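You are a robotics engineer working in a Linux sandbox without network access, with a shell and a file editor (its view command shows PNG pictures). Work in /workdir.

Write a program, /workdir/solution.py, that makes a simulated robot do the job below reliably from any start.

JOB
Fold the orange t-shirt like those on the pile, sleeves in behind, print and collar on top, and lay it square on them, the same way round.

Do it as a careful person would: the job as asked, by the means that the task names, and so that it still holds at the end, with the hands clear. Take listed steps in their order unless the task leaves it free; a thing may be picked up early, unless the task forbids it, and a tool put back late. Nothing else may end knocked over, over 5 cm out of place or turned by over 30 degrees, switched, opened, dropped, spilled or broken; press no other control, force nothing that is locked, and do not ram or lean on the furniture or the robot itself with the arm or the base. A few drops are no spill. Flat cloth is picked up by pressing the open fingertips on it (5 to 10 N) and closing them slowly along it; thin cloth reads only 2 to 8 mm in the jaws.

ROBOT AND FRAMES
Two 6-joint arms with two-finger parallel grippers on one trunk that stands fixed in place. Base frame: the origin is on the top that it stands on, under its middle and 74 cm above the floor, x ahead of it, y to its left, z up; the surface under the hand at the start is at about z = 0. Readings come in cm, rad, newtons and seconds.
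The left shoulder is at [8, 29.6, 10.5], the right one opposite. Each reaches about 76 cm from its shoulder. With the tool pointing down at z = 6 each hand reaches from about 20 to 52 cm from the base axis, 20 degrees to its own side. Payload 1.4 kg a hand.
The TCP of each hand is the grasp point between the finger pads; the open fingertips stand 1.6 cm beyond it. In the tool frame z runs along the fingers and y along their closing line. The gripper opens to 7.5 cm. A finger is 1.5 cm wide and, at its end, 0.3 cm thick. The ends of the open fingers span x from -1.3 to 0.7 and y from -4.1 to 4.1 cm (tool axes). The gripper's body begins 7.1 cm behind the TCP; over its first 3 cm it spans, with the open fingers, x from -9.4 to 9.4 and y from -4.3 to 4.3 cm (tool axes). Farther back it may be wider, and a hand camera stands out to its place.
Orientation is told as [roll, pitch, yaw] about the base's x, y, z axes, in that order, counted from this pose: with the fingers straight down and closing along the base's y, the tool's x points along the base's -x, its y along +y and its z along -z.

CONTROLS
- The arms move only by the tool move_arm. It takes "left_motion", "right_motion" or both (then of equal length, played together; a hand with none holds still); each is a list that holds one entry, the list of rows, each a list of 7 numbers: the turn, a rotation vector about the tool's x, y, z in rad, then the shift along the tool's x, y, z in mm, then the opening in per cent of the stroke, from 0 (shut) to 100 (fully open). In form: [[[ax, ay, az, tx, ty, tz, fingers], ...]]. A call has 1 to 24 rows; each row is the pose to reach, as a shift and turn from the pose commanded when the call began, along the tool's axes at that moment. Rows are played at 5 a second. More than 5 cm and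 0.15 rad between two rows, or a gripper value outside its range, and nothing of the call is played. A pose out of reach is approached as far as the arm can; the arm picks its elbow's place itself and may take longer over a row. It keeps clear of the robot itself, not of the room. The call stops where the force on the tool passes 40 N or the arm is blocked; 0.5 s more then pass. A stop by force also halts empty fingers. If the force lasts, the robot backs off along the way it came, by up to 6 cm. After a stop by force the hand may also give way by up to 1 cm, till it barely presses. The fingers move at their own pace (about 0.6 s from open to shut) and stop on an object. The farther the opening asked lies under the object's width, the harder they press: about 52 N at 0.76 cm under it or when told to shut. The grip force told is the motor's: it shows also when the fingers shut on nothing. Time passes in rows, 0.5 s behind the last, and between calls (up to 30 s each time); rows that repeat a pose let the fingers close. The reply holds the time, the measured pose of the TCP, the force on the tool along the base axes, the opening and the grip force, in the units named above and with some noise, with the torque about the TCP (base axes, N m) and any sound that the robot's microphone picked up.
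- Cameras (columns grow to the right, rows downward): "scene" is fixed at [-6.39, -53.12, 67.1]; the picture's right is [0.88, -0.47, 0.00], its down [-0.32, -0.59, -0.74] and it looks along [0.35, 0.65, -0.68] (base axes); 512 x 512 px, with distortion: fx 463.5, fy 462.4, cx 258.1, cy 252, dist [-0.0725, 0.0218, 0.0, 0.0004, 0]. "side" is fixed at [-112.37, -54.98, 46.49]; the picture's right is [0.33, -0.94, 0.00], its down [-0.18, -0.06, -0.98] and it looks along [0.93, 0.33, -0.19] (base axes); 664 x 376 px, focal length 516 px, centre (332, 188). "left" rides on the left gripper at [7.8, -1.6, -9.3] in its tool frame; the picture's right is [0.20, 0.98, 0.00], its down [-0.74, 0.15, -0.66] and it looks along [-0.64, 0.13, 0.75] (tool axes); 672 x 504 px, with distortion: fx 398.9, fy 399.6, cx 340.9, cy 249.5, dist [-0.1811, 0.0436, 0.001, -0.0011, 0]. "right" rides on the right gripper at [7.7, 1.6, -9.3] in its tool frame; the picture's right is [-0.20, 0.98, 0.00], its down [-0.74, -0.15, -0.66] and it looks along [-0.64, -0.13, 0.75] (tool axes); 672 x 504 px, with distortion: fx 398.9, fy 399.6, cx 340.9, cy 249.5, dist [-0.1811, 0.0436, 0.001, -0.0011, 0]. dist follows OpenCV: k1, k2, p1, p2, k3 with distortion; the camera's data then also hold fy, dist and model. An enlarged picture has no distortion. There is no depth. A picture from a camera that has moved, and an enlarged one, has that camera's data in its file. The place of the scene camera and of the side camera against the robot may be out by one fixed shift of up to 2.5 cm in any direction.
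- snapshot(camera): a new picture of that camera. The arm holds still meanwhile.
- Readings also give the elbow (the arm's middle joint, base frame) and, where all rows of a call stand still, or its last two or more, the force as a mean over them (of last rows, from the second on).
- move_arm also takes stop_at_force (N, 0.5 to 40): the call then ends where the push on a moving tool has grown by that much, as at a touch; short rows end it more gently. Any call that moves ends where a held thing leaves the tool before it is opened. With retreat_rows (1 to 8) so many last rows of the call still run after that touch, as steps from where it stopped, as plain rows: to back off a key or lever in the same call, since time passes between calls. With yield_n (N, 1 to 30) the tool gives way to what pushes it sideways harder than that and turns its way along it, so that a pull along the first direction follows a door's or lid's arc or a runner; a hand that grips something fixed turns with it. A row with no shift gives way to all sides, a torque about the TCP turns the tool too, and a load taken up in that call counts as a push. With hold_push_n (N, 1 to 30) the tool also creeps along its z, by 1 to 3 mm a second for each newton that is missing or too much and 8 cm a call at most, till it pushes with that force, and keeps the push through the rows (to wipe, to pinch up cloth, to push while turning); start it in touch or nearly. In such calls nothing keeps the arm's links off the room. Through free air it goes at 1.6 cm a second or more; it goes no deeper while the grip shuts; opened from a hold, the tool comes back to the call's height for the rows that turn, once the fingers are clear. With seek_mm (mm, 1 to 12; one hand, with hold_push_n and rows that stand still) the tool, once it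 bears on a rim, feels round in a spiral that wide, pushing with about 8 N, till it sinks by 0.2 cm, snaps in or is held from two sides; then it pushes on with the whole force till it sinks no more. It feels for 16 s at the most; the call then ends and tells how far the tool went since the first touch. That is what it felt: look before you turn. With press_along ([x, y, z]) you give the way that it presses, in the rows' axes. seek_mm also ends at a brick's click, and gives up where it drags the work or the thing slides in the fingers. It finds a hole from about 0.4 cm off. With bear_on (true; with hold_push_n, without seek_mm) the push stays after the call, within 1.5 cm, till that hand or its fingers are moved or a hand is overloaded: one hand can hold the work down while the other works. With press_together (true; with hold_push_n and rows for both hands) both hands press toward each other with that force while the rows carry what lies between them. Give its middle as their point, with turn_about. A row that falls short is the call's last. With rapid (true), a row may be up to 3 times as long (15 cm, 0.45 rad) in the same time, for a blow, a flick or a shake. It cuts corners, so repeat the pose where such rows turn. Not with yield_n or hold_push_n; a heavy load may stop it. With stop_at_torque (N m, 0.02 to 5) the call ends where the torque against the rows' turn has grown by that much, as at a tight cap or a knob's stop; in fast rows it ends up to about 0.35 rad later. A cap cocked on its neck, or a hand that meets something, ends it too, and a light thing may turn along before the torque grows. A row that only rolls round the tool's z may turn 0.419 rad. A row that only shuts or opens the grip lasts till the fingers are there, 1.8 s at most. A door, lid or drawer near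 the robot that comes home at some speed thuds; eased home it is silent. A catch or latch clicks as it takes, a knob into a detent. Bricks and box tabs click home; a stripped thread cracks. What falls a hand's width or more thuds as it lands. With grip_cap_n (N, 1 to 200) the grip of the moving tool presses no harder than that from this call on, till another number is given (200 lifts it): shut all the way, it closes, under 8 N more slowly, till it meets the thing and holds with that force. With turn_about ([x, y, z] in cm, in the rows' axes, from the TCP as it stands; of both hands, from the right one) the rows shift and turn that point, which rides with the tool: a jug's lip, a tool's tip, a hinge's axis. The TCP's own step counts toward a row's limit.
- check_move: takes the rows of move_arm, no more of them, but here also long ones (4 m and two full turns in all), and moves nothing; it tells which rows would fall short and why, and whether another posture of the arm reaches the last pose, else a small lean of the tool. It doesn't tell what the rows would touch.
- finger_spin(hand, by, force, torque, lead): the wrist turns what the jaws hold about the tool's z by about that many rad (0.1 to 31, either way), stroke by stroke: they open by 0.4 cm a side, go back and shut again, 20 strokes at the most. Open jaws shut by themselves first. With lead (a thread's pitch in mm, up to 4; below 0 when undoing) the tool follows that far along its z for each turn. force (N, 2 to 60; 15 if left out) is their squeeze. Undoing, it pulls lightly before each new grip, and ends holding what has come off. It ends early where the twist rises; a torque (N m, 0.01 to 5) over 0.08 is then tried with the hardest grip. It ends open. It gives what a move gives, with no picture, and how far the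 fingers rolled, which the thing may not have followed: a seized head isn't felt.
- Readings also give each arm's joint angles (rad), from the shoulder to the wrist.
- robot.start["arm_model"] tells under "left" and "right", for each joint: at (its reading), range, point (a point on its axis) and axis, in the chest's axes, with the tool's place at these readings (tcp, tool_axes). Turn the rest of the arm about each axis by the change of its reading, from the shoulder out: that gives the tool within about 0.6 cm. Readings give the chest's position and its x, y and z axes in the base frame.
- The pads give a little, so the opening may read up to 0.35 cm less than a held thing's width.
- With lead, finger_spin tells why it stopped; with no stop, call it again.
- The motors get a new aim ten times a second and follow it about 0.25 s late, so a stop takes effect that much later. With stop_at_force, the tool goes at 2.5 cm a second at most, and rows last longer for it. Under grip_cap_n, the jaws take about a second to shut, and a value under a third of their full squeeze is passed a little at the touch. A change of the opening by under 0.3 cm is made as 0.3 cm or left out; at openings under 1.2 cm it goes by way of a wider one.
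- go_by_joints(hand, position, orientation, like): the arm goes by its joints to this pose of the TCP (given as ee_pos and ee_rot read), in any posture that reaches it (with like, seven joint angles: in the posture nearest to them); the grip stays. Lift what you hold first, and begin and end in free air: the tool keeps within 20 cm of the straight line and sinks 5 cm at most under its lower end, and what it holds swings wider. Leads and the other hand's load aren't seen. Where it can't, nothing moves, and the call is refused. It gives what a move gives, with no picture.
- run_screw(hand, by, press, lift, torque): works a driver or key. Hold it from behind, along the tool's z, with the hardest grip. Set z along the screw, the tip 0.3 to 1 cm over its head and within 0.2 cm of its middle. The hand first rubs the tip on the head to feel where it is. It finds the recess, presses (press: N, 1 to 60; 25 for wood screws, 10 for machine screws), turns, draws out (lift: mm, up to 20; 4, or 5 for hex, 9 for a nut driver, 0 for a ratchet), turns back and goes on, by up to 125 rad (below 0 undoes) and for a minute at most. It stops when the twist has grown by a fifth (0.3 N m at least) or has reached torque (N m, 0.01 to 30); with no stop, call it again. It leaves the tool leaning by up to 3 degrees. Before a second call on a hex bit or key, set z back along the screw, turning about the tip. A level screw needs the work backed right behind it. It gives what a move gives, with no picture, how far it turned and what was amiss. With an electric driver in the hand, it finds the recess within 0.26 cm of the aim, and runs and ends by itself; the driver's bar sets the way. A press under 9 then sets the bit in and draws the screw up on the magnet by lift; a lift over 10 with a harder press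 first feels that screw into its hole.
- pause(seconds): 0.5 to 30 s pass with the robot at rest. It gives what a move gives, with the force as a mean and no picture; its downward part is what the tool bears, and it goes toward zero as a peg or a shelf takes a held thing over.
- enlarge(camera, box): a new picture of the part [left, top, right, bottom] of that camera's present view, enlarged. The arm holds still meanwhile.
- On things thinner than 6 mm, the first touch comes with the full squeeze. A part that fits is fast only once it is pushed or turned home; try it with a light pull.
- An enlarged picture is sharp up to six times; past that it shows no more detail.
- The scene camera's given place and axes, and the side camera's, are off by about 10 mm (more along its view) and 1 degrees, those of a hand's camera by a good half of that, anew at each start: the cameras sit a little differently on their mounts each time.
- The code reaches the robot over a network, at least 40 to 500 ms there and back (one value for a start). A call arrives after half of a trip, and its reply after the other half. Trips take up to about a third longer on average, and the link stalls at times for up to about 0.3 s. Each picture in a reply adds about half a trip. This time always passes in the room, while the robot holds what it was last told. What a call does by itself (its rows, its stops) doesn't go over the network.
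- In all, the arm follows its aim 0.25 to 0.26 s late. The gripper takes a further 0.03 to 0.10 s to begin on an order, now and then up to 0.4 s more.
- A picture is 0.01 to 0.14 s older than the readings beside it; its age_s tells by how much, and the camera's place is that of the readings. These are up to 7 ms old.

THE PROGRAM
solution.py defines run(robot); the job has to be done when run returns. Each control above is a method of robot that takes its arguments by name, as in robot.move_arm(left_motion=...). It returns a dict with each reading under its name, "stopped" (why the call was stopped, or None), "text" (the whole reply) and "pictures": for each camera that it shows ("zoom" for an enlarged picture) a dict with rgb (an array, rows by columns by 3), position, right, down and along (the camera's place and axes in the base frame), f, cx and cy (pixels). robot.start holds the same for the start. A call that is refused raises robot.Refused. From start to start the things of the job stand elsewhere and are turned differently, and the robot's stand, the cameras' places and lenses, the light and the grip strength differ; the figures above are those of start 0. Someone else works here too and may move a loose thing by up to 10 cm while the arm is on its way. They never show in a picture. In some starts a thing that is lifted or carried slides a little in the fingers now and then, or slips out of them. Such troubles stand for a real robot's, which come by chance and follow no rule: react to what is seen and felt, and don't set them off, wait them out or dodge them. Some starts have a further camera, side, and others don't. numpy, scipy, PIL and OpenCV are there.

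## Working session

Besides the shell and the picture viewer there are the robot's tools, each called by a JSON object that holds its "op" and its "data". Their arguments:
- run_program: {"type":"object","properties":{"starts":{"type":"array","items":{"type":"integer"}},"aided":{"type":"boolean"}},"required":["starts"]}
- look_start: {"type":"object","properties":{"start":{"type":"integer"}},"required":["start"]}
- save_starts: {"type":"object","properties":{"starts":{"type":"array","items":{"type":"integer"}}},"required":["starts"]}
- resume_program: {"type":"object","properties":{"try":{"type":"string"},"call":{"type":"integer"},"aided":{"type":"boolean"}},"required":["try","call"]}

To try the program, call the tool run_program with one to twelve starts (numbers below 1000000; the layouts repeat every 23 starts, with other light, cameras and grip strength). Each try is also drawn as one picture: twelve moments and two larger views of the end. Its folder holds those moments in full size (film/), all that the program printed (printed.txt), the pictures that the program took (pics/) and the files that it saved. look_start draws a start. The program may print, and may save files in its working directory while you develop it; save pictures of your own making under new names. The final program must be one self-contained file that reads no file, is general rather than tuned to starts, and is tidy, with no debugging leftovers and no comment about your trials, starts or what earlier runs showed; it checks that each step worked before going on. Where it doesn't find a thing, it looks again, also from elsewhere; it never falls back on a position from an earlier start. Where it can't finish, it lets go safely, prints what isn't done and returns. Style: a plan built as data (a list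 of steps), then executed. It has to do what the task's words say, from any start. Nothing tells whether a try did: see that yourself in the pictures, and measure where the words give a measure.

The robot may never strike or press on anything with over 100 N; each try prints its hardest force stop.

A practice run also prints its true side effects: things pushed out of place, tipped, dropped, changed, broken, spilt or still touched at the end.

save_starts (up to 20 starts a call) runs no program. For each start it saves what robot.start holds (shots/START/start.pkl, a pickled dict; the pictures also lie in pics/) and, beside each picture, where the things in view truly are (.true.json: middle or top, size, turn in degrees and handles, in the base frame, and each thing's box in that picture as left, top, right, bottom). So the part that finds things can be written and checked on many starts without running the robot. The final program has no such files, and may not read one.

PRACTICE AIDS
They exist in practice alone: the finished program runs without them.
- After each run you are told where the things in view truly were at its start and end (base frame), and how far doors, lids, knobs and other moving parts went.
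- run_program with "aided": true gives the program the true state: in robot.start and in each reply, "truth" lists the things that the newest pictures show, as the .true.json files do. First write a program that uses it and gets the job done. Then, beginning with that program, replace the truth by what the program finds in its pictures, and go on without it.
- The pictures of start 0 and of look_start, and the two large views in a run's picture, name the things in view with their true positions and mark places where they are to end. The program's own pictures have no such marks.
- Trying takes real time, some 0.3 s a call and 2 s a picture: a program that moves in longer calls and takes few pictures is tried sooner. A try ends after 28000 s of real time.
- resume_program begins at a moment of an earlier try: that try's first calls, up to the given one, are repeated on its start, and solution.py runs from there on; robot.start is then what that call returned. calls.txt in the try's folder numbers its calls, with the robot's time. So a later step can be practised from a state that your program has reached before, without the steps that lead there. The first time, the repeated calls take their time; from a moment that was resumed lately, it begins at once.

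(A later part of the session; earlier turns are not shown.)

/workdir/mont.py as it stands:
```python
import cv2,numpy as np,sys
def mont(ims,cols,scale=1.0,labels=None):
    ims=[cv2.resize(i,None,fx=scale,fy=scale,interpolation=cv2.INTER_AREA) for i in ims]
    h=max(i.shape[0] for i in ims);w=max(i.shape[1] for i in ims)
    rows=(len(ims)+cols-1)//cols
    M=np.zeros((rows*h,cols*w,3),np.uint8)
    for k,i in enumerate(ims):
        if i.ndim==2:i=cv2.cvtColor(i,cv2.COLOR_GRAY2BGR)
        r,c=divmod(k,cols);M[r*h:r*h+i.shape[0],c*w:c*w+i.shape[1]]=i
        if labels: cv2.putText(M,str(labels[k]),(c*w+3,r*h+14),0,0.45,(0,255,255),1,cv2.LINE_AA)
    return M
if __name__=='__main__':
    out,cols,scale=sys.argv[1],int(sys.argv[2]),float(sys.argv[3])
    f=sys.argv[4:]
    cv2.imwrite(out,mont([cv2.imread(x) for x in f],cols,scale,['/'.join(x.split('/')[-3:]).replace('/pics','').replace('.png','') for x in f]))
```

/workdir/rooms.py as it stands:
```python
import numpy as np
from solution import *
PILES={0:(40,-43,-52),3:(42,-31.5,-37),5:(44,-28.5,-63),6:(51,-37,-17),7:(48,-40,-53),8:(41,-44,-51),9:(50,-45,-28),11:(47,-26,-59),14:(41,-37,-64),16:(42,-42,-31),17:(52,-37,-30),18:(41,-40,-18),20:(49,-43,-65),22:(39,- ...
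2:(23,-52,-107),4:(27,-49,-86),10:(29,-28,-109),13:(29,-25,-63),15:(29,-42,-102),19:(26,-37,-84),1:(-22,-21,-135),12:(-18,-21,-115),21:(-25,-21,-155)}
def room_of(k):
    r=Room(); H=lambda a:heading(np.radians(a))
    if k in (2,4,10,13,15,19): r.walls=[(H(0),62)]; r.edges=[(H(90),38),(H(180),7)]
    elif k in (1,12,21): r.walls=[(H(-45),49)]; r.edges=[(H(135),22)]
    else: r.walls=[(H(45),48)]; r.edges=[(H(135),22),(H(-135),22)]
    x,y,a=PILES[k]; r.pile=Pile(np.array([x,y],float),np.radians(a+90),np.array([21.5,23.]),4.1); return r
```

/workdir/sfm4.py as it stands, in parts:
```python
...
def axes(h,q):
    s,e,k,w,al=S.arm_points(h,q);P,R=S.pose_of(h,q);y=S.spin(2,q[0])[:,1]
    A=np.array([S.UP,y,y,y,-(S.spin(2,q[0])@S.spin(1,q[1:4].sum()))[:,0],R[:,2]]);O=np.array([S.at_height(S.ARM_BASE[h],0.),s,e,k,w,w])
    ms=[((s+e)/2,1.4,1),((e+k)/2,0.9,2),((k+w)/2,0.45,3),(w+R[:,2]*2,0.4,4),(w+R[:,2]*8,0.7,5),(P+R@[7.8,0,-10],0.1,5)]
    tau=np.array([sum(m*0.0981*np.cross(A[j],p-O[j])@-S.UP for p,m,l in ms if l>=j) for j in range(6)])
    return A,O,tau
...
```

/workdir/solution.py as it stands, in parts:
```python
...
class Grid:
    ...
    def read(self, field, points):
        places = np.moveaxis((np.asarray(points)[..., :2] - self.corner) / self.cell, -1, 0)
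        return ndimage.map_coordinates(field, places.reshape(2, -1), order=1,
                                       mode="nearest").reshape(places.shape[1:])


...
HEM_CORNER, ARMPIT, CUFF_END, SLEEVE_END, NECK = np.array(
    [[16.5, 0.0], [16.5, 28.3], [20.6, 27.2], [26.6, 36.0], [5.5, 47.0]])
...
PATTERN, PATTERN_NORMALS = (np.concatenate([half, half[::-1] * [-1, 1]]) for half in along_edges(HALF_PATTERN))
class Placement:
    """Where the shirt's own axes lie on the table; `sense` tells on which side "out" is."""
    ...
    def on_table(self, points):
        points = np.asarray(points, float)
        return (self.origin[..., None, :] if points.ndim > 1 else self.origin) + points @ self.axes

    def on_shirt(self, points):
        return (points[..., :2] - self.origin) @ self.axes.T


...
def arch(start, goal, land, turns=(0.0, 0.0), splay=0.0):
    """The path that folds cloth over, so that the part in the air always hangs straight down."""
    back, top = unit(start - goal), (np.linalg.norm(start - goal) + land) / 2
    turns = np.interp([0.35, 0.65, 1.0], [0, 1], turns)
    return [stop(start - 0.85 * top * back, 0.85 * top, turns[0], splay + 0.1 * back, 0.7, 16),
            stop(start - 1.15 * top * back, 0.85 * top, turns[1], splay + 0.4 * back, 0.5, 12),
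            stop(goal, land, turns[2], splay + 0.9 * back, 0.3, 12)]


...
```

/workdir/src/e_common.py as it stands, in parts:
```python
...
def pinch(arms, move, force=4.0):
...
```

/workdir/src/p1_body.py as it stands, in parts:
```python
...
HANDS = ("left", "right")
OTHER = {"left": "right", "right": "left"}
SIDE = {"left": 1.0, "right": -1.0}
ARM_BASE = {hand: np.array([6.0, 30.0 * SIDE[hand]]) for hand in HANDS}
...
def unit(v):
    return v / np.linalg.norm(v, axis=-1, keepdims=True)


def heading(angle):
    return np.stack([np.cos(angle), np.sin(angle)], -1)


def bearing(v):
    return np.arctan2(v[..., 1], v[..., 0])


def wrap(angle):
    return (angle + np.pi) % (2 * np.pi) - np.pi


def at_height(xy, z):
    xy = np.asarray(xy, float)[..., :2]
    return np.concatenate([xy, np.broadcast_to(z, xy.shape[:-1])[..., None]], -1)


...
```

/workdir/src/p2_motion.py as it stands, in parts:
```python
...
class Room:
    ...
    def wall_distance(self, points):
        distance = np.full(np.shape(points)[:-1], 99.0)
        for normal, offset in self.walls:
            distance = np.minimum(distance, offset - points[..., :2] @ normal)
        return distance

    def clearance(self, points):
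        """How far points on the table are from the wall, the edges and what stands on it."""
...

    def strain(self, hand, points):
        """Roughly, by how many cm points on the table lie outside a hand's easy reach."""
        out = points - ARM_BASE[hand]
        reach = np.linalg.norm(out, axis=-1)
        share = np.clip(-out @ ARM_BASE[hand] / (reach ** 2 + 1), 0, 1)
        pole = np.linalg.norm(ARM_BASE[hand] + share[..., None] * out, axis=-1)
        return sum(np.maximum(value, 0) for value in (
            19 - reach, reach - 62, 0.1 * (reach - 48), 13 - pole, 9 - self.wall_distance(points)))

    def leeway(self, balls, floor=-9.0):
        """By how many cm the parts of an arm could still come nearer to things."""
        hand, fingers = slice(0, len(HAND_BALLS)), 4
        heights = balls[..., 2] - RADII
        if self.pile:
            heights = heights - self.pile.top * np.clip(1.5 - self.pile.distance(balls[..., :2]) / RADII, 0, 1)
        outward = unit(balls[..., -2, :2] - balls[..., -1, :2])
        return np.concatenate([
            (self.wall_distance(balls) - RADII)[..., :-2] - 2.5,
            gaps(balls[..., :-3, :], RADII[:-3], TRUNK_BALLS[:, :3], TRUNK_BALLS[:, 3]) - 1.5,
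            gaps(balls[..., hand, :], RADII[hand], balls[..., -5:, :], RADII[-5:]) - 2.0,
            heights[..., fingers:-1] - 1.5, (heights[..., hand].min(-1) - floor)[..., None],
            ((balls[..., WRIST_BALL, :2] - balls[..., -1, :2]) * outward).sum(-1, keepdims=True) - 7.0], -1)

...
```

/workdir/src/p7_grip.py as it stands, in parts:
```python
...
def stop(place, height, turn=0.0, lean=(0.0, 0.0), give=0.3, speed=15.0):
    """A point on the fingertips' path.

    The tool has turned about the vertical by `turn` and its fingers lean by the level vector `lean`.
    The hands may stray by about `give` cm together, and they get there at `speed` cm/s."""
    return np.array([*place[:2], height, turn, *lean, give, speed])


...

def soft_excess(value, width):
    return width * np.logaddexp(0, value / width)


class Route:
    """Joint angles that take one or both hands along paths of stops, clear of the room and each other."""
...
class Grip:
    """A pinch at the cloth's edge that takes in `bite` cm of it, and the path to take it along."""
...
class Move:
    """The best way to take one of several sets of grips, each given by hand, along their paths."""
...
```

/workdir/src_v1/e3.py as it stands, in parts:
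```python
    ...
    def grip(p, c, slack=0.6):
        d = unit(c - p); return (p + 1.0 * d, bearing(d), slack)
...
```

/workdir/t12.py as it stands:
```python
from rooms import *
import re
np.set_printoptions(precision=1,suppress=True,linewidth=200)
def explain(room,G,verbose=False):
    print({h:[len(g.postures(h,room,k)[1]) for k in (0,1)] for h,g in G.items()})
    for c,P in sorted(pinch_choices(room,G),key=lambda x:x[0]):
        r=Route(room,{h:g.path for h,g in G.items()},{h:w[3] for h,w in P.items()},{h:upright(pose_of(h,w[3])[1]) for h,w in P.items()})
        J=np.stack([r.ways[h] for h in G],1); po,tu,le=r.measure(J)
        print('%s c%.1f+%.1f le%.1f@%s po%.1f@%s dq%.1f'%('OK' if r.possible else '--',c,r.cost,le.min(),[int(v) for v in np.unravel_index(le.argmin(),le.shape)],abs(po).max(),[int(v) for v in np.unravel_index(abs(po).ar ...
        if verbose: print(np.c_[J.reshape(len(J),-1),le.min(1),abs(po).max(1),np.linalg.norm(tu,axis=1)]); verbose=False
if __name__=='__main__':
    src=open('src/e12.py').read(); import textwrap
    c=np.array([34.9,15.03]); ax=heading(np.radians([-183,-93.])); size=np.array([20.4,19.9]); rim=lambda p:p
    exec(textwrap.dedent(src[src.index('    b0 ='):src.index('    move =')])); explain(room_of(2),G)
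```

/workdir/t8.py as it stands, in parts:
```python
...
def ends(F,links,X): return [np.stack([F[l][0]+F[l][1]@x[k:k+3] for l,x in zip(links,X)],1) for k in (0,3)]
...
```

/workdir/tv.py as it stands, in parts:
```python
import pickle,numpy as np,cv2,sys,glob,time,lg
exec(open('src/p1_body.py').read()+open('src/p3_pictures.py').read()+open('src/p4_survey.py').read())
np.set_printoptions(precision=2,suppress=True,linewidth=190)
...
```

{"op": "resume_program", "data": {"try": "030_start2", "call": 275, "aided": true}}

```text
start 2: the program ran to its end; ended at 429 s after 30 calls; force stops 0; side effects: none; picture: runs/033_start2/film.png
truly, at the start (base frame, cm): orange t-shirt middle [19.9, -1.0, 2.6], its own corners (two of the hem, then the upper outer ends) [[15.3, 0.6, 0.2], [20.7, -2.3, 2.7], [10.2, 7.0, 0.2], [17.8, -9.5, 0.1]], the middle of its top edge [27.0, 9.5, 0.3], 20% lying open; folded orange t-shirt middle [23.3, -51.9, 3.1], turned -107.0 degrees; folded orange t-shirt middle [23.2, -51.6, 1.0], turned -109.0 degrees
truly, at the end (base frame, cm): orange t-shirt middle [26.4, -48.7, 4.0], its own corners (two of the hem, then the upper outer ends) [[38.0, -56.5, 1.3], [28.1, -60.7, 4.7], [24.1, -56.1, 5.4], [25.7, -39.6, 1.4]], the middle of its top edge [33.6, -57.1, 4.9], 27% lying open; folded orange t-shirt middle [22.7, -54.7, 3.1], turned -110.0 degrees; folded orange t-shirt middle [22.9, -53.2, 1.0], turned -112.0 degrees
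```

```bash
cd /workdir; grep -hv '^#' runs/03[123]_start2/dev.txt; rm -f v/m.png; python3 mont.py v/m.png 3 1.2 runs/03[123]_start2/top9.png
```

```text
variant 0 Thu Dec 24 07:58:06 2026
   T (43,-12,1) (34,-17,0) (29,-12,2) (28,3,1) (37,-12,1) 0.3 3.7
   area 522.0625
   move 1.2
   T (38,-42,1) (30,-53,5) (23,-51,6) (16,-38,2) (32,-46,6) 0.29 7.2
variant 1 Thu Dec 24 08:01:09 2026
   T (43,-12,1) (34,-17,0) (29,-12,2) (28,3,1) (37,-12,1) 0.3 3.7
   area 521.9375
   move 4.5
   T (35,-42,4) (28,-52,5) (21,-53,6) (16,-39,4) (31,-47,6) 0.27 8.8
variant 2 Thu Dec 24 08:04:55 2026
   T (43,-12,1) (34,-17,0) (29,-12,2) (28,3,1) (37,-12,1) 0.3 3.7
   area 521.625
   move 0.1
   T (38,-56,1) (28,-61,5) (24,-56,5) (26,-40,1) (34,-57,5) 0.27 7.8
```

View /workdir/v/m.png

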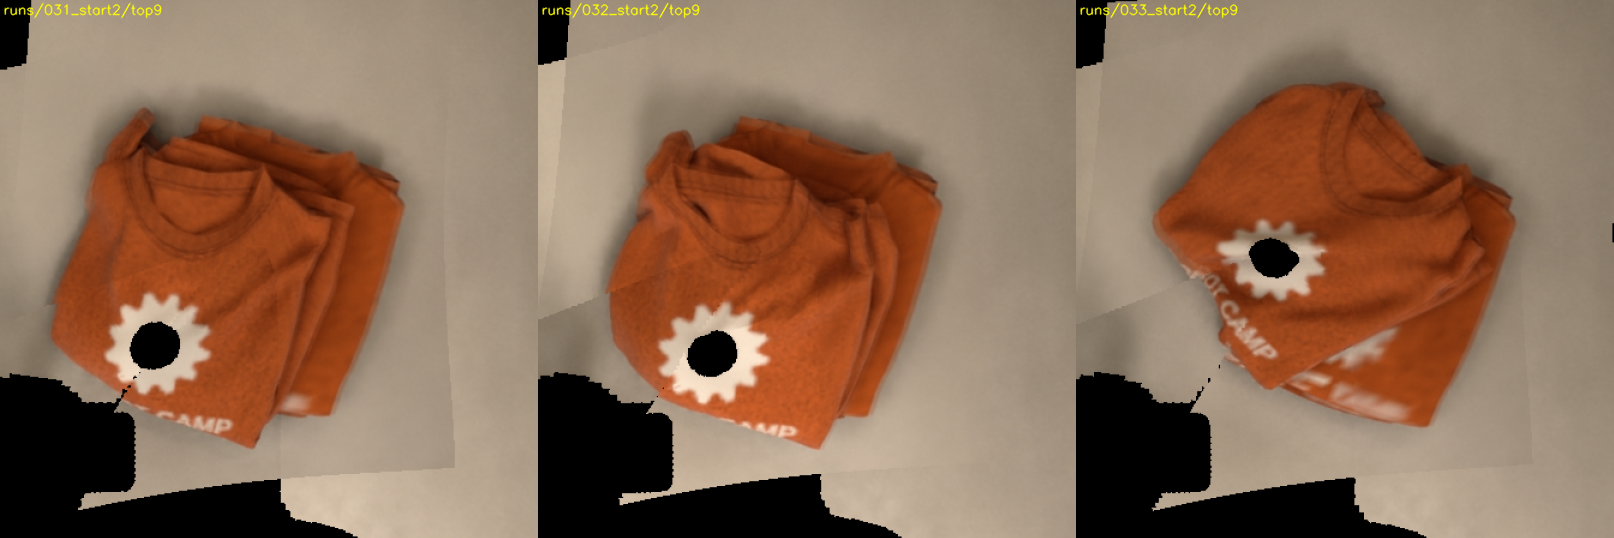

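```bash
cd /workdir
mkdir -p src_v2; cp src/p*.py src/e_common.py src/e1[4-7].py src_v2/
python3 - <<'EOF'
s=open('src/p2_motion.py').read()
i=s.index("    def strain(");j=s.index("    def leeway(")
s=s[:i]+'''    def overlap(self, points):
        """By how many cm the outline of a cloth reaches into things, all in all."""
        excess = np.maximum(1.5 - self.clearance(points), 0)
        return excess.max(-1) + excess.mean(-1)

    def strain(self, hand, points, heights=0.0):
        """Roughly, by how many cm points lie outside a hand's easy reach; at no height, for a pinch."""
        out = points - ARM_BASE[hand]
        reach = np.linalg.norm(out, axis=-1)
        near, far = (np.interp(heights, [0, 1, 28, 50, 62], limits) for limits in ([18, 14, 20, 24, 26], [50, 70, 72, 66, 56]))
        share = np.clip(-out @ ARM_BASE[hand] / (reach ** 2 + 1), 0, 1)
        excesses = [near - reach, reach - far, 8 - self.wall_distance(points),
                    11 - np.linalg.norm(ARM_BASE[hand] + share[..., None] * out, axis=-1),
                    16 - np.linalg.norm(points - ARM_BASE[OTHER[hand]], axis=-1)]
        return sum(soft_excess(excess, 1.5) for excess in excesses)

    def awkwardness(self, left, right, heights=0.0):
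        """The strain on both hands, and how near the arms come to crossing, summed along two tracks."""
        apart = np.maximum(cross(unit(right - ARM_BASE["right"]), left - right),
                           cross(unit(left - ARM_BASE["left"]), left - right))
        return (self.strain("left", left, heights) + self.strain("right", right, heights)
                + soft_excess(11 - apart, 1.5)).sum(-1)

'''+s[j:]
open('src/p2_motion.py','w').write(s)
s=open('src/p1_body.py').read()
s=s.replace('''def at_height(''','''def cross(first, second):
    return first[..., 0] * second[..., 1] - first[..., 1] * second[..., 0]


def soft_excess(value, width):
    return width * np.logaddexp(0, value / width)


def at_height(''')
open('src/p1_body.py','w').write(s)
s=open('src/p7_grip.py').read()
s=s.replace('''def soft_excess(value, width):
    return width * np.logaddexp(0, value / width)


''','')
open('src/p7_grip.py','w').write(s)
EOF
cat > src/p8_moves.py <<'EOF'


# ---------------------------------------------------------------- the moves of folding
# The side of the shirt that is spread and folded first is the one at positive "out".

BITE = 2.8
LENGTH = NECK[1]
HELD_SIDE = np.array([[15.0, 1.5], [24.5, 35.0]])
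TOWS = [(distance, bend * distance) for distance in (0, 6, 11, 16, 21, 26) for bend in (0, -0.016, 0.016)][2:]


def either_way(grips):
    return [dict(zip(hands, grips)) for hands in (HANDS, HANDS[::-1])]


def mirrored(points):
    return np.array(points, float) * [-1, 1]


def box(width, low, high):
    """Points around a rectangle that lies along the middle line."""
    return np.array([[out, up] for out in (-width / 2, 0, width / 2) for up in np.linspace(low, high, 7)])


def pair_awkwardness(room, first, second, heights=0.0):
    """The awkwardness of two tracks, with each given to the hand that suits it."""
    return np.minimum(room.awkwardness(first, second, heights), room.awkwardness(second, first, heights))


def placements(cost, senses=(1, -1), count=6):
    """Placements that cost little and differ from each other, as (cost, placement), the best first."""
    random = np.random.default_rng(0)

    def placed(poses):
        return Placement(poses[..., :2], poses[..., 2], poses[..., 3])

    poses = np.c_[random.uniform([-5, -45, -np.pi], [65, 45, np.pi], (6000, 3)), random.choice(senses, 6000)]
    for spread in (3.0, 2.0, 1.0):
        poses = np.repeat(poses[np.argsort(cost(placed(poses)))[:150]], 12, 0)
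        poses = poses + spread * random.normal(size=poses.shape) * [1, 1, 0.04, 0]
    costs = cost(placed(poses))
    for _ in range(count):
        best = poses[costs.argmin()]
        yield costs.min(), placed(best)
        costs = costs + 99 * (np.linalg.norm((poses - best) * [1, 1, 25, 9], axis=1) < 3.0)


def arch(start, goal, land, turns=(0.0, 0.0), splay=0.0):
    """The path that folds cloth over, so that the part in the air always hangs straight down."""
    back, top = unit(start - goal), (np.linalg.norm(start - goal) + land) / 2
    turns = np.interp([0.35, 0.65, 1.0], [0, 1], turns)
    return [stop(start - 0.85 * top * back, 0.85 * top, turns[0], splay + 0.1 * back, 0.9, 16),
            stop(start - 1.15 * top * back, 0.85 * top, turns[1], splay + 0.4 * back, 0.5, 12),
            stop(goal, land, turns[2], splay + 0.9 * back, 0.3, 12)]


def side_lay(ends, inwards, goal, width):
    """Hang the shirt by a hem corner and that side's sleeve, lay it flat and fold the held side in."""
    line, out, fold, grips = unit(ends[1] - ends[0]), goal.axes[0], width / 2, []
    turn = wrap(bearing((SLEEVE_END - HEM_CORNER) @ goal.axes) - bearing(line))
    for end, inward, (held, up), sign in zip(ends, inwards, HELD_SIDE, (-1, 1)):
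        path = [stop(end + BITE * inward, 10, give=3, speed=18)]
        for foot, slope, shift, lift, pull, lean, give, speed in (
                (-27, 1.57, 9, 4, 0.8, 0, 4, 25), (-27, 1.57, 0, 1.5, 1.2, -0.3, 1.5, 12), (-22, 1.5, 0, 0, 0.7, -0.3, 0.8, 15),
                (-10, 1.36, 0, 0, 0.7, -0.3, 1.0, 18), (2, 1.05, 0, 0.5, 0.7, -0.4, 0.8, 18), (fold, 1.05, 0, 0.8, 0.5, -0.2, 0.6, 12),
                (fold, 1.57, 0, 0.3, 0.3, 0.2, 0.5, 14), (fold, np.pi, 1.2, 1.2, 0.3, 0.8, 0.3, 12)):
            place = goal.on_table([foot + shift + (held - foot) * np.cos(slope), up + sign * pull])
            path.append(stop(place, lift + (held - foot) * np.sin(slope), turn, lean * out, give, speed))
        grips.append(Grip(end, inward - sign * line, path, 3.0, 0.5))
    return either_way(grips)


def side_fold(shirt, fold, corners):
    """Take the hem corner and the sleeve's end of the side that is still out, and fold it in."""
    choices = []
    for corner, bite, ways in zip(corners, (2.3, BITE), ([[0.4, 0.92], [0.87, 0.5]], [[0.9, -0.45], [0.3, -0.95]])):
        choices.append([])
        for way in ways @ shirt.axes:
            held = corner + bite * way
            goal = shirt.on_table(mirrored(shirt.on_shirt(held)) - [2 * fold + 1.7, 0])
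            choices[-1].append(Grip(corner, way, arch(held, goal, 1.2), bite))
    return [option for grips in itertools.product(*choices) for option in either_way(grips)]


def towed(strip, distance, turn):
    """Where a strip comes to lie when it is towed by its shoulders."""
    return Placement(strip.origin + distance * heading(strip.collar + turn / 2), strip.collar + turn, strip.sense)


def half_fold(strip, length, corners, tow, height):
    """Take a strip's shoulders, tow it by them at a height and lay them on its hem."""
    grips = []
    for corner, sign in zip(corners, (-1, 1)):
        inward = unit(np.array([-sign, -1.0]))
        held, path = strip.on_shirt(corner) + 2.2 * inward, []
        for share in (0.1, 0.55, 1.0):
            moved = towed(strip, share * tow[0], share * tow[1])
            splay = -0.3 * sign * moved.axes[0]
            path.append(stop(moved.on_table(held - [0, height ** 2 / 30]), height, share * tow[1], splay, 0.4, 10))
        path += arch(moved.on_table(held), moved.on_table([held[0] + 0.7 * sign, length - held[1] - 3.2]), 1.8,
                     (tow[1], tow[1] + 1.3 * sign * strip.sense), splay)
        grips.append(Grip(corner, inward @ strip.axes, path[0 if tow[0] else 3:], 2.2, 0.4))
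    return either_way(grips)


def delivery(packet, corners, goal, top):
    """Take both layers of a packet near its open corners, hang it up and lay it down fold first."""
    turn, grips = wrap(goal.collar - packet.collar), {}
    for hand, corner in zip(HANDS, corners):
        inward = unit(np.array([-SIDE[hand], -0.2]))
        (out, hang), splay = packet.on_shirt(corner) + 3.0 * inward, -0.4 * SIDE[hand]
        path = [stop(packet.on_table([out, share * hang]), z, 0, [splay, lean] @ packet.axes, give, 12)
                for share, z, lean, give in ((0.9, 0.4 * hang, 0, 1), (0.6, 0.85 * hang, 0.2, 2), (0.4, hang + 5, 0.3, 4))]
        halfway = Placement((packet.on_table([0, 0.4 * hang]) + goal.origin) / 2, packet.collar + turn / 2, packet.sense)
        path.append(stop(halfway.on_table([out, 0]), top + hang + 4, turn / 2, [splay, 0.3] @ halfway.axes, 6, 16))
        path += [stop(goal.on_table([out, up]), top + z, turn, [splay, lean] @ goal.axes, give, speed)
                 for up, z, lean, give, speed in (
                     (0, hang + 3, 0.3, 2, 16), (2.5, hang - 1, 0.3, 0.6, 7), (0.55 * hang, 0.65 * hang, 0.2, 0.6, 10),
                     (0.85 * hang, 0.35 * hang, 0, 0.6, 10), (hang, 3.0, 0, 0.6, 8), (hang - 0.3, 1.5, 0, 0.6, 8))]
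        grips[hand] = Grip(corner, inward @ packet.axes, path, 3.8, 0.3, 5.2, 0.3, 0.12)
    return [grips]


def folded(strip, length=LENGTH):
    """The axes of the packet that a strip becomes: from the middle of its fold, out to its left."""
    return Placement(strip.on_table([0, length / 2]), strip.collar + np.pi, -1)


def packet_cost(room, packet, width):
    grips = np.array([[width / 2 - 2, LENGTH / 2 - 4.5]])
    return room.awkwardness(packet.on_table(grips), packet.on_table(mirrored(grips)))


def tow_costs(room, strip, width):
    """For each of the tows, how awkward the half fold is, and the next grip."""
    shoulder, costs = np.array([[width / 2 - 1, LENGTH - 4], [width / 2 - 1, 1]]), []
    for distance, turn in TOWS:
        moved = towed(strip, distance, turn)
        tracks = (np.concatenate([strip.on_table(points[:1]), moved.on_table(points)], -2) for points in (shoulder, mirrored(shoulder)))
        costs.append(pair_awkwardness(room, *tracks, [0, 6, 1]) + room.overlap(moved.on_table(box(width, 0, LENGTH / 2)[::2]))
                     + 0.3 * packet_cost(room, folded(moved), width) + 0.08 * distance + 3.0 * abs(turn))
    return np.array(costs)


def spread_cost(room, shirt, width):
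    """How awkward all the folding is if the shirt is spread at a place."""
    held = [shirt.on_table(points) for points in ([[-22, 1], [-8, 1], [2, 1], [13, 1]], [[-27, 36], [-5, 36], [8, 36], [18, 36]])]
    far = [shirt.on_table(mirrored([corner])) for corner in (HEM_CORNER, SLEEVE_END)]
    return (2.0 * room.overlap(shirt.on_table(np.minimum(PATTERN[::4], [width / 2, 99])))
            + pair_awkwardness(room, *held, [44, 28, 15, 5]) + pair_awkwardness(room, *far)
            + tow_costs(room, shirt, width).min(0))
EOF
cat > t16.py <<'EOF'
from t12 import *
import time,sys
def cost(room,o):
    try: return Move(room,o).cost
    except Failure: return np.inf
W=21.6
for k in [int(a) for a in sys.argv[1:]] or PILES:
    room=room_of(k); t=time.time()
    c,P=next(placements(lambda p:spread_cost(room,p,W))); t1=time.time()-t
    far=P.on_table(mirrored([HEM_CORNER,SLEEVE_END])); inw=unit(np.array([[1,1.],[1,-.2]]))@P.axes
    a=cost(room,side_lay(far,inw,P,W)); b=cost(room,side_fold(P,W/2,far))
    tc=tow_costs(room,P,W)
    for i in np.argsort(tc)[:4]:
        h=cost(room,half_fold(P,47,P.on_table([[-W/2,44.3],[W/2,44.3]]),TOWS[i],7))
        if h<99:break
    pk=folded(towed(P,*TOWS[i])); pile=room.pile
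    goal=Placement(pile.centre-12*pile.axes[1],pile.collar,-1)
    d=cost(room,delivery(pk,pk.on_table([[W/2,19.5],[-W/2,19.5]]),goal,4.1))
    print('L%-2d %.1fs c%.1f ov%.1f'%(k,t1,c,room.overlap(P.on_table(np.minimum(PATTERN[::4],[W/2,99])))),P.origin,round(np.degrees(P.collar)),P.sense,'lay %.1f fold %.1f'%(a,b),'tow',TOWS[i],'%.1f half %.1f'%(tc[i],h),'pk %.1f deliv %.1f'%(packet_cost(room,pk,W),d),flush=True)
EOF
cat src/p[1-9]*.py > solution.py; export OMP_NUM_THREADS=1; (python3 t16.py 0 3 5 6 7 8 9 11 14 16 17 > /tmp/a.txt &  python3 t16.py 18 20 22 2 4 10 13 15 19 1 12 > /tmp/b.txt; wait; cat /tmp/a.txt /tmp/b.txt)
```

```text
L0  1.1s c14.4 ov0.0 [ 56.6 -16.4] 141 1.0 lay 1.4 fold 0.7 tow (6, 0) 4.5 half 1.0 pk 8.4 deliv 1.9
L3  1.1s c21.4 ov3.3 [ 46.9 -42.5] 100 1.0 lay 1.3 fold 0.4 tow (21, 0.336) 12.1 half 1.5 pk 9.3 deliv 3.1
L5  1.1s c18.2 ov1.2 [ 49.7 -40.5] 105 1.0 lay 1.4 fold 0.5 tow (21, 0.336) 12.9 half 1.4 pk 8.5 deliv 1.3
L6  1.1s c17.6 ov0.0 [55.4 -0.6] -146 -1.0 lay inf fold inf tow (0, 0.0) 7.8 half 1.8 pk 4.9 deliv inf
L7  1.1s c14.7 ov0.0 [ 54.3 -17. ] 137 1.0 lay 1.2 fold 0.8 tow (6, 0) 4.6 half 0.9 pk 7.5 deliv 1.7
L8  1.1s c14.1 ov0.0 [ 57.1 -17. ] 139 1.0 lay 1.3 fold 0.7 tow (6, 0) 4.5 half 1.0 pk 9.4 deliv 2.3
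L9  1.1s c13.7 ov0.0 [ 56.8 -18.2] 137 1.0 lay 1.4 fold 0.8 tow (6, 0) 4.5 half 1.0 pk 10.2 deliv inf
L11 1.1s c18.5 ov0.5 [ 55.3 -38.4] 113 1.0 lay 1.7 fold 0.8 tow (21, 0.336) 13.0 half 1.1 pk 8.5 deliv 1.2
L14 1.1s c19.2 ov0.0 [ 51.5 -12.1] 140 1.0 lay 1.7 fold 0.6 tow (0, 0.0) 5.4 half 1.5 pk 7.9 deliv 1.5
L16 1.1s c14.1 ov0.0 [ 56.7 -17. ] 139 1.0 lay 1.3 fold 0.7 tow (6, 0) 4.5 half 1.0 pk 9.1 deliv 3.5
L17 1.2s c15.8 ov0.0 [ 52.5 -15.8] 138 1.0 lay 1.7 fold 0.8 tow (0, 0.0) 4.5 half 1.1 pk 11.1 deliv inf
L18 1.1s c14.7 ov0.0 [ 57.2 -16. ] 141 1.0 lay 1.3 fold 0.9 tow (6, 0) 4.5 half 1.0 pk 8.8 deliv 4.5
L20 1.2s c13.2 ov0.0 [ 56.  -21.4] 133 1.0 lay 1.4 fold 0.8 tow (6, 0) 4.9 half 1.1 pk 12.2 deliv inf
L22 1.1s c19.5 ov0.0 [ 58.7 -10.7] 149 1.0 lay 1.6 fold 0.9 tow (6, 0.096) 6.4 half 1.1 pk 5.6 deliv inf
L2  1.2s c12.7 ov0.0 [ 34.5 -25.3] 105 -1.0 lay 1.0 fold 0.6 tow (0, 0.0) 7.1 half 2.9 pk 10.9 deliv inf
L4  1.1s c12.7 ov0.0 [ 34.5 -25.7] 105 -1.0 lay 1.0 fold 0.6 tow (0, 0.0) 6.9 half 2.7 pk 11.3 deliv inf
L10 1.1s c14.1 ov0.0 [35.3 32.2] -105 1.0 lay 1.2 fold 0.6 tow (6, 0) 6.4 half 1.5 pk 11.5 deliv inf
L13 1.1s c15.4 ov0.1 [31.8 36.2] -103 1.0 lay 0.9 fold 0.3 tow (21, 0.336) 7.2 half 1.4 pk 4.3 deliv 1.9
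L15 1.1s c12.7 ov0.0 [ 34.6 -25.1] 104 -1.0 lay 1.0 fold 0.6 tow (6, 0.096) 11.9 half 2.1 pk 4.3 deliv 1.2
L19 1.1s c12.7 ov0.0 [34.6 25.8] -105 1.0 lay 1.0 fold 0.6 tow (6, 0) 11.2 half 2.7 pk 5.7 deliv 1.5
L1  1.1s c10.4 ov0.0 [50.1 38.7] -106 -1.0 lay 1.2 fold 0.3 tow (16, -0.256) 7.5 half 1.4 pk 12.7 deliv inf
L12 1.1s c10.4 ov0.0 [50.1 38.7] -106 -1.0 lay 1.2 fold 0.3 tow (16, -0.256) 7.5 half 1.4 pk 12.7 deliv inf
```

```bash
cd /workdir; python3 - <<'EOF'
s=open('src/p8_moves.py').read()
s=s[:s.index("def spread_cost")]+'''def half_open(width):
    """Points on and in the shirt with its first side folded in."""
    return np.concatenate([np.minimum(PATTERN[::4], [width / 2, 99]), box(12, 6, 40)[::2]])


def side_fold_cost(room, shirt, width):
    """How awkward all the rest of the folding is if the shirt is spread at a place."""
    ends = [shirt.on_table(mirrored([corner])) for corner in (HEM_CORNER, SLEEVE_END)]
    return (3.0 * room.overlap(shirt.on_table(half_open(width))) + pair_awkwardness(room, *ends)
            + sum(soft_excess(4 - room.clearance(end[..., 0, :]), 1.0) for end in ends) + tow_costs(room, shirt, width).min(0))


def spread_cost(room, shirt, width, sleeve_hand):
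    tracks = {OTHER[sleeve_hand]: shirt.on_table([[-22, 1], [-8, 1], [2, 1], [13, 1]]),
              sleeve_hand: shirt.on_table([[-27, 36], [-5, 36], [8, 36], [18, 36]])}
    return room.awkwardness(**tracks, heights=[44, 28, 15, 5]) + side_fold_cost(room, shirt, width)


def landing(pile, size):
    """The packet's axes on the pile, or as near to it as the arms reach."""
    goal = Placement(pile.centre - size[1] / 2 * pile.axes[1], pile.collar, -1)
    for hand, (up, reach) in itertools.product(HANDS, ((2.0, 76.5), (size[1] - 5, 78.5))):
        way = goal.on_table([SIDE[hand] * (size[0] / 2 - 3), up]) - ARM_BASE[hand]
        goal.origin -= max(np.linalg.norm(way) - reach, 0) * unit(way)
    return goal
'''
open('src/p8_moves.py','w').write(s)
EOF
cat > t16.py <<'EOF'
from t12 import *
import time,sys
def cost(room,o):
    try: return Move(room,o).cost
    except Failure: return np.inf
W=21.6
for k in [int(a) for a in sys.argv[1:]] or PILES:
  for hand,sense in itertools.product(HANDS,(1,-1)):
    room=room_of(k); t=time.time()
    c,P=next(placements(lambda p:spread_cost(room,p,W,hand),[sense])); t1=time.time()-t
    if c>45: print('L%-2d'%k,hand[0],sense,round(c)); continue
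    far=P.on_table(mirrored([HEM_CORNER,SLEEVE_END])); inw=unit(np.array([[1,1.],[1,-.2]]))@P.axes
    a=cost(room,side_lay(far,inw,P,W)); b=cost(room,side_fold(P,W/2,far))
    tc=tow_costs(room,P,W)
    for i in np.argsort(tc)[:2]:
        h=cost(room,half_fold(P,47,P.on_table([[-W/2,44.3],[W/2,44.3]]),TOWS[i],7))
        if h<99:break
    pk=folded(towed(P,*TOWS[i])); pile=room.pile
    goal=landing(pile,[W,24])
    d=cost(room,delivery(pk,pk.on_table([[W/2,19.5],[-W/2,19.5]]),goal,4.1))
    print('L%-2d %s%2d c%.0f ov%.1f'%(k,hand[0],sense,c,room.overlap(P.on_table(half_open(W)))),P.origin.round(),round(np.degrees(P.collar)),'lay %.1f fold %.1f'%(a,b),'tow',TOWS[i],'%.0f half %.1f'%(tc[i],h),'pk %.0f del %.1f sh%.0f'%(packet_cost(room,pk,W),d,np.linalg.norm(goal.on_table([0,12])-pile.centre)),flush=True)
EOF
cat src/p[1-9]*.py > solution.py; export OMP_NUM_THREADS=1; (python3 t16.py 0 3 5 6 9 11 > /tmp/a.txt &  python3 t16.py 14 22 2 10 13 19 > /tmp/b.txt; wait; cat /tmp/a.txt /tmp/b.txt)
```

```text
L0  l 1 c16 ov0.0 [ 58. -17.] 141 lay 1.5 fold 0.8 tow (6, 0) 5 half 1.0 pk 10 del 2.7 sh0
L0  l-1 c21 ov0.1 [ 34. -30.] 109 lay inf fold inf tow (0, 0.0) 8 half 1.8 pk 14 del inf sh0
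L0  r 1 c31 ov0.0 [16. 16.] -66 lay 1.4 fold 0.5 tow (6, 0.096) 15 half inf pk 3 del 2.4 sh0
L0  r-1 c18 ov0.0 [56. -2.] -147 lay 2.0 fold 2.6 tow (0, 0.0) 8 half 2.9 pk 5 del 1.8 sh0
L3  l 1 c25 ov0.8 [-12. -10.] 1 lay 3.5 fold 0.9 tow (26, 0) 12 half 0.8 pk 17 del inf sh0
L3  l-1 c36 ov0.0 [ 13. -19.] 62 lay 1.4 fold 1.1 tow (6, 0.096) 20 half inf pk 2 del inf sh0
L3  r 1 c32 ov1.6 [-17.   2.] -8 lay 1.4 fold 0.7 tow (26, -0.41600000000000004) 9 half 0.9 pk 15 del inf sh0
L3  r-1 c25 ov0.5 [-10.  11.] -10 lay inf fold 1.0 tow (26, -0.41600000000000004) 7 half 0.8 pk 9 del inf sh0
L5  l 1 c24 ov0.3 [-11. -11.] 4 lay 3.8 fold 0.9 tow (26, 0) 12 half 0.8 pk 16 del inf sh0
L5  l-1 c29 ov1.3 [-13.   7.] 4 lay 2.2 fold 0.8 tow (26, -0.41600000000000004) 8 half 0.7 pk 11 del inf sh0
L5  r 1 c35 ov0.0 [11. 21.] -66 lay 2.0 fold 1.0 tow (16, 0.256) 11 half 1.7 pk 5 del 3.1 sh0
L5  r-1 c23 ov0.5 [-12.   8.] 6 lay 2.3 fold 0.7 tow (26, -0.41600000000000004) 10 half 0.8 pk 12 del inf sh0
L6  l 1 c20 ov0.0 [ 50. -18.] 131 lay 1.6 fold 0.3 tow (0, 0.0) 5 half 1.1 pk 11 del inf sh5
L6  l-1 c26 ov0.0 [ 37. -26.] 117 lay inf fold inf tow (0, 0.0) 9 half 1.6 pk 11 del inf sh5
L6  r 1 c31 ov0.0 [16. 16.] -66 lay 1.4 fold 0.6 tow (6, 0.096) 15 half inf pk 3 del 2.5 sh5
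L6  r-1 c18 ov0.0 [55. -1.] -145 lay inf fold inf tow (0, 0.0) 8 half 1.9 pk 5 del 2.0 sh5
L9  l 1 c15 ov0.0 [ 52. -25.] 126 lay 1.2 fold 0.4 tow (6, 0) 5 half 1.1 pk 12 del inf sh10
L9  l-1 c16 ov0.0 [ 39. -33.] 115 lay 2.7 fold 1.8 tow (6, -0.096) 7 half 1.1 pk 13 del inf sh10
L9  r 1 c29 ov0.0 [37. 16.] -121 lay inf fold inf tow (6, -0.096) 25 half inf pk 0 del 1.1 sh10
L9  r-1 c18 ov0.0 [56. -1.] -146 lay 2.2 fold 2.7 tow (0, 0.0) 8 half 1.9 pk 5 del 2.0 sh10
L11 l 1 c28 ov1.4 [-10. -12.] 5 lay inf fold 1.4 tow (21, 0) 11 half 0.8 pk 16 del inf sh0
L11 l-1 c35 ov0.0 [ 13. -22.] 65 lay 1.3 fold 0.7 tow (6, 0) 15 half 1.4 pk 2 del inf sh0
L11 r 1 c35 ov1.8 [-13.  -7.] -3 lay 2.3 fold 0.8 tow (26, 0) 14 half 0.8 pk 18 del inf sh0
L11 r-1 c21 ov0.9 [-12.  11.] -2 lay inf fold 0.9 tow (26, -0.41600000000000004) 8 half 0.8 pk 10 del inf sh0
L14 l 1 c22 ov0.0 [ 58. -10.] 150 lay 1.6 fold 0.9 tow (6, 0.096) 7 half 1.1 pk 5 del inf sh0
L14 l-1 c28 ov0.1 [ 35. -26.] 116 lay inf fold inf tow (0, 0.0) 11 half 3.6 pk 10 del 2.0 sh0
L14 r 1 c31 ov0.0 [16. 17.] -66 lay 1.3 fold 0.6 tow (6, 0) 15 half inf pk 2 del 3.3 sh0
L14 r-1 c19 ov0.0 [56. -3.] -153 lay inf fold inf tow (6, 0) 16 half inf pk 0 del 0.6 sh0
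L22 l 1 c21 ov0.0 [ 59. -11.] 149 lay 1.6 fold 0.9 tow (6, 0.096) 6 half 1.1 pk 6 del inf sh0
L22 l-1 c30 ov1.7 [-12.   4.] 6 lay 1.6 fold 0.8 tow (26, -0.41600000000000004) 8 half 0.7 pk 12 del inf sh0
L22 r 1 c33 ov1.4 [-12.  -5.] -6 lay 1.8 fold 0.8 tow (26, 0) 12 half 0.8 pk 18 del inf sh0
L22 r-1 c20 ov0.4 [-12.   9.] 2 lay 2.9 fold 0.9 tow (26, -0.41600000000000004) 8 half 0.8 pk 11 del inf sh0
L2  l 1 c18 ov0.0 [ 49. -30.] 110 lay 1.2 fold 0.2 tow (11, 0.176) 6 half 1.4 pk 10 del inf sh2
L2  l-1 c13 ov0.0 [ 35. -26.] 105 lay 1.1 fold 0.6 tow (6, 0.096) 11 half 1.7 pk 5 del 1.6 sh2
L2  r 1 c13 ov0.0 [35. 26.] -105 lay 1.1 fold 0.6 tow (6, -0.096) 11 half 1.8 pk 5 del 1.5 sh2
L2  r-1 c18 ov0.0 [49. 29.] -110 lay 1.3 fold 0.2 tow (11, -0.176) 6 half 1.4 pk 10 del inf sh2
L10 l 1 c24 ov0.0 [55. -7.] 150 lay 1.8 fold 0.7 tow (6, -0.096) 9 half 0.9 pk 2 del 1.1 sh0
L10 l-1 c34 ov0.0 [10.  1.] 14 lay 2.5 fold 1.9 tow (6, 0.096) 20 half inf pk 14 del inf sh0
L10 r 1 c14 ov0.0 [35. 32.] -106 lay 1.1 fold 0.5 tow (6, 0) 7 half 1.5 pk 11 del inf sh0
L10 r-1 c18 ov0.0 [49. 28.] -111 lay 1.3 fold 0.2 tow (11, -0.176) 6 half 1.4 pk 9 del 1.6 sh0
L13 l 1 c25 ov0.0 [54. -2.] 148 lay 1.3 fold 0.3 tow (0, 0.0) 12 half 1.7 pk 6 del inf sh0
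L13 l-1 c34 ov0.0 [10.  2.] 15 lay 2.5 fold 2.1 tow (6, 0.096) 22 half inf pk 14 del inf sh0
L13 r 1 c15 ov0.1 [32. 36.] -103 lay 0.9 fold 0.3 tow (21, 0.336) 7 half 1.4 pk 4 del 1.9 sh0
L13 r-1 c22 ov0.0 [45. 35.] -102 lay 1.3 fold 0.2 tow (11, -0.176) 7 half 1.7 pk 14 del inf sh0
L19 l 1 c22 ov0.0 [ 53. -13.] 139 lay 1.8 fold 0.4 tow (6, 0) 7 half 0.8 pk 4 del 1.3 sh0
L19 l-1 c15 ov0.0 [ 34. -22.] 105 lay 1.0 fold 0.5 tow (0, 0.0) 11 half 3.3 pk 8 del 2.1 sh0
L19 r 1 c13 ov0.0 [34. 25.] -104 lay 1.0 fold 0.6 tow (0, 0.0) 7 half 2.6 pk 11 del inf sh0
L19 r-1 c18 ov0.0 [49. 28.] -110 lay 1.3 fold 0.2 tow (11, -0.176) 6 half 1.5 pk 9 del 1.7 sh0
```

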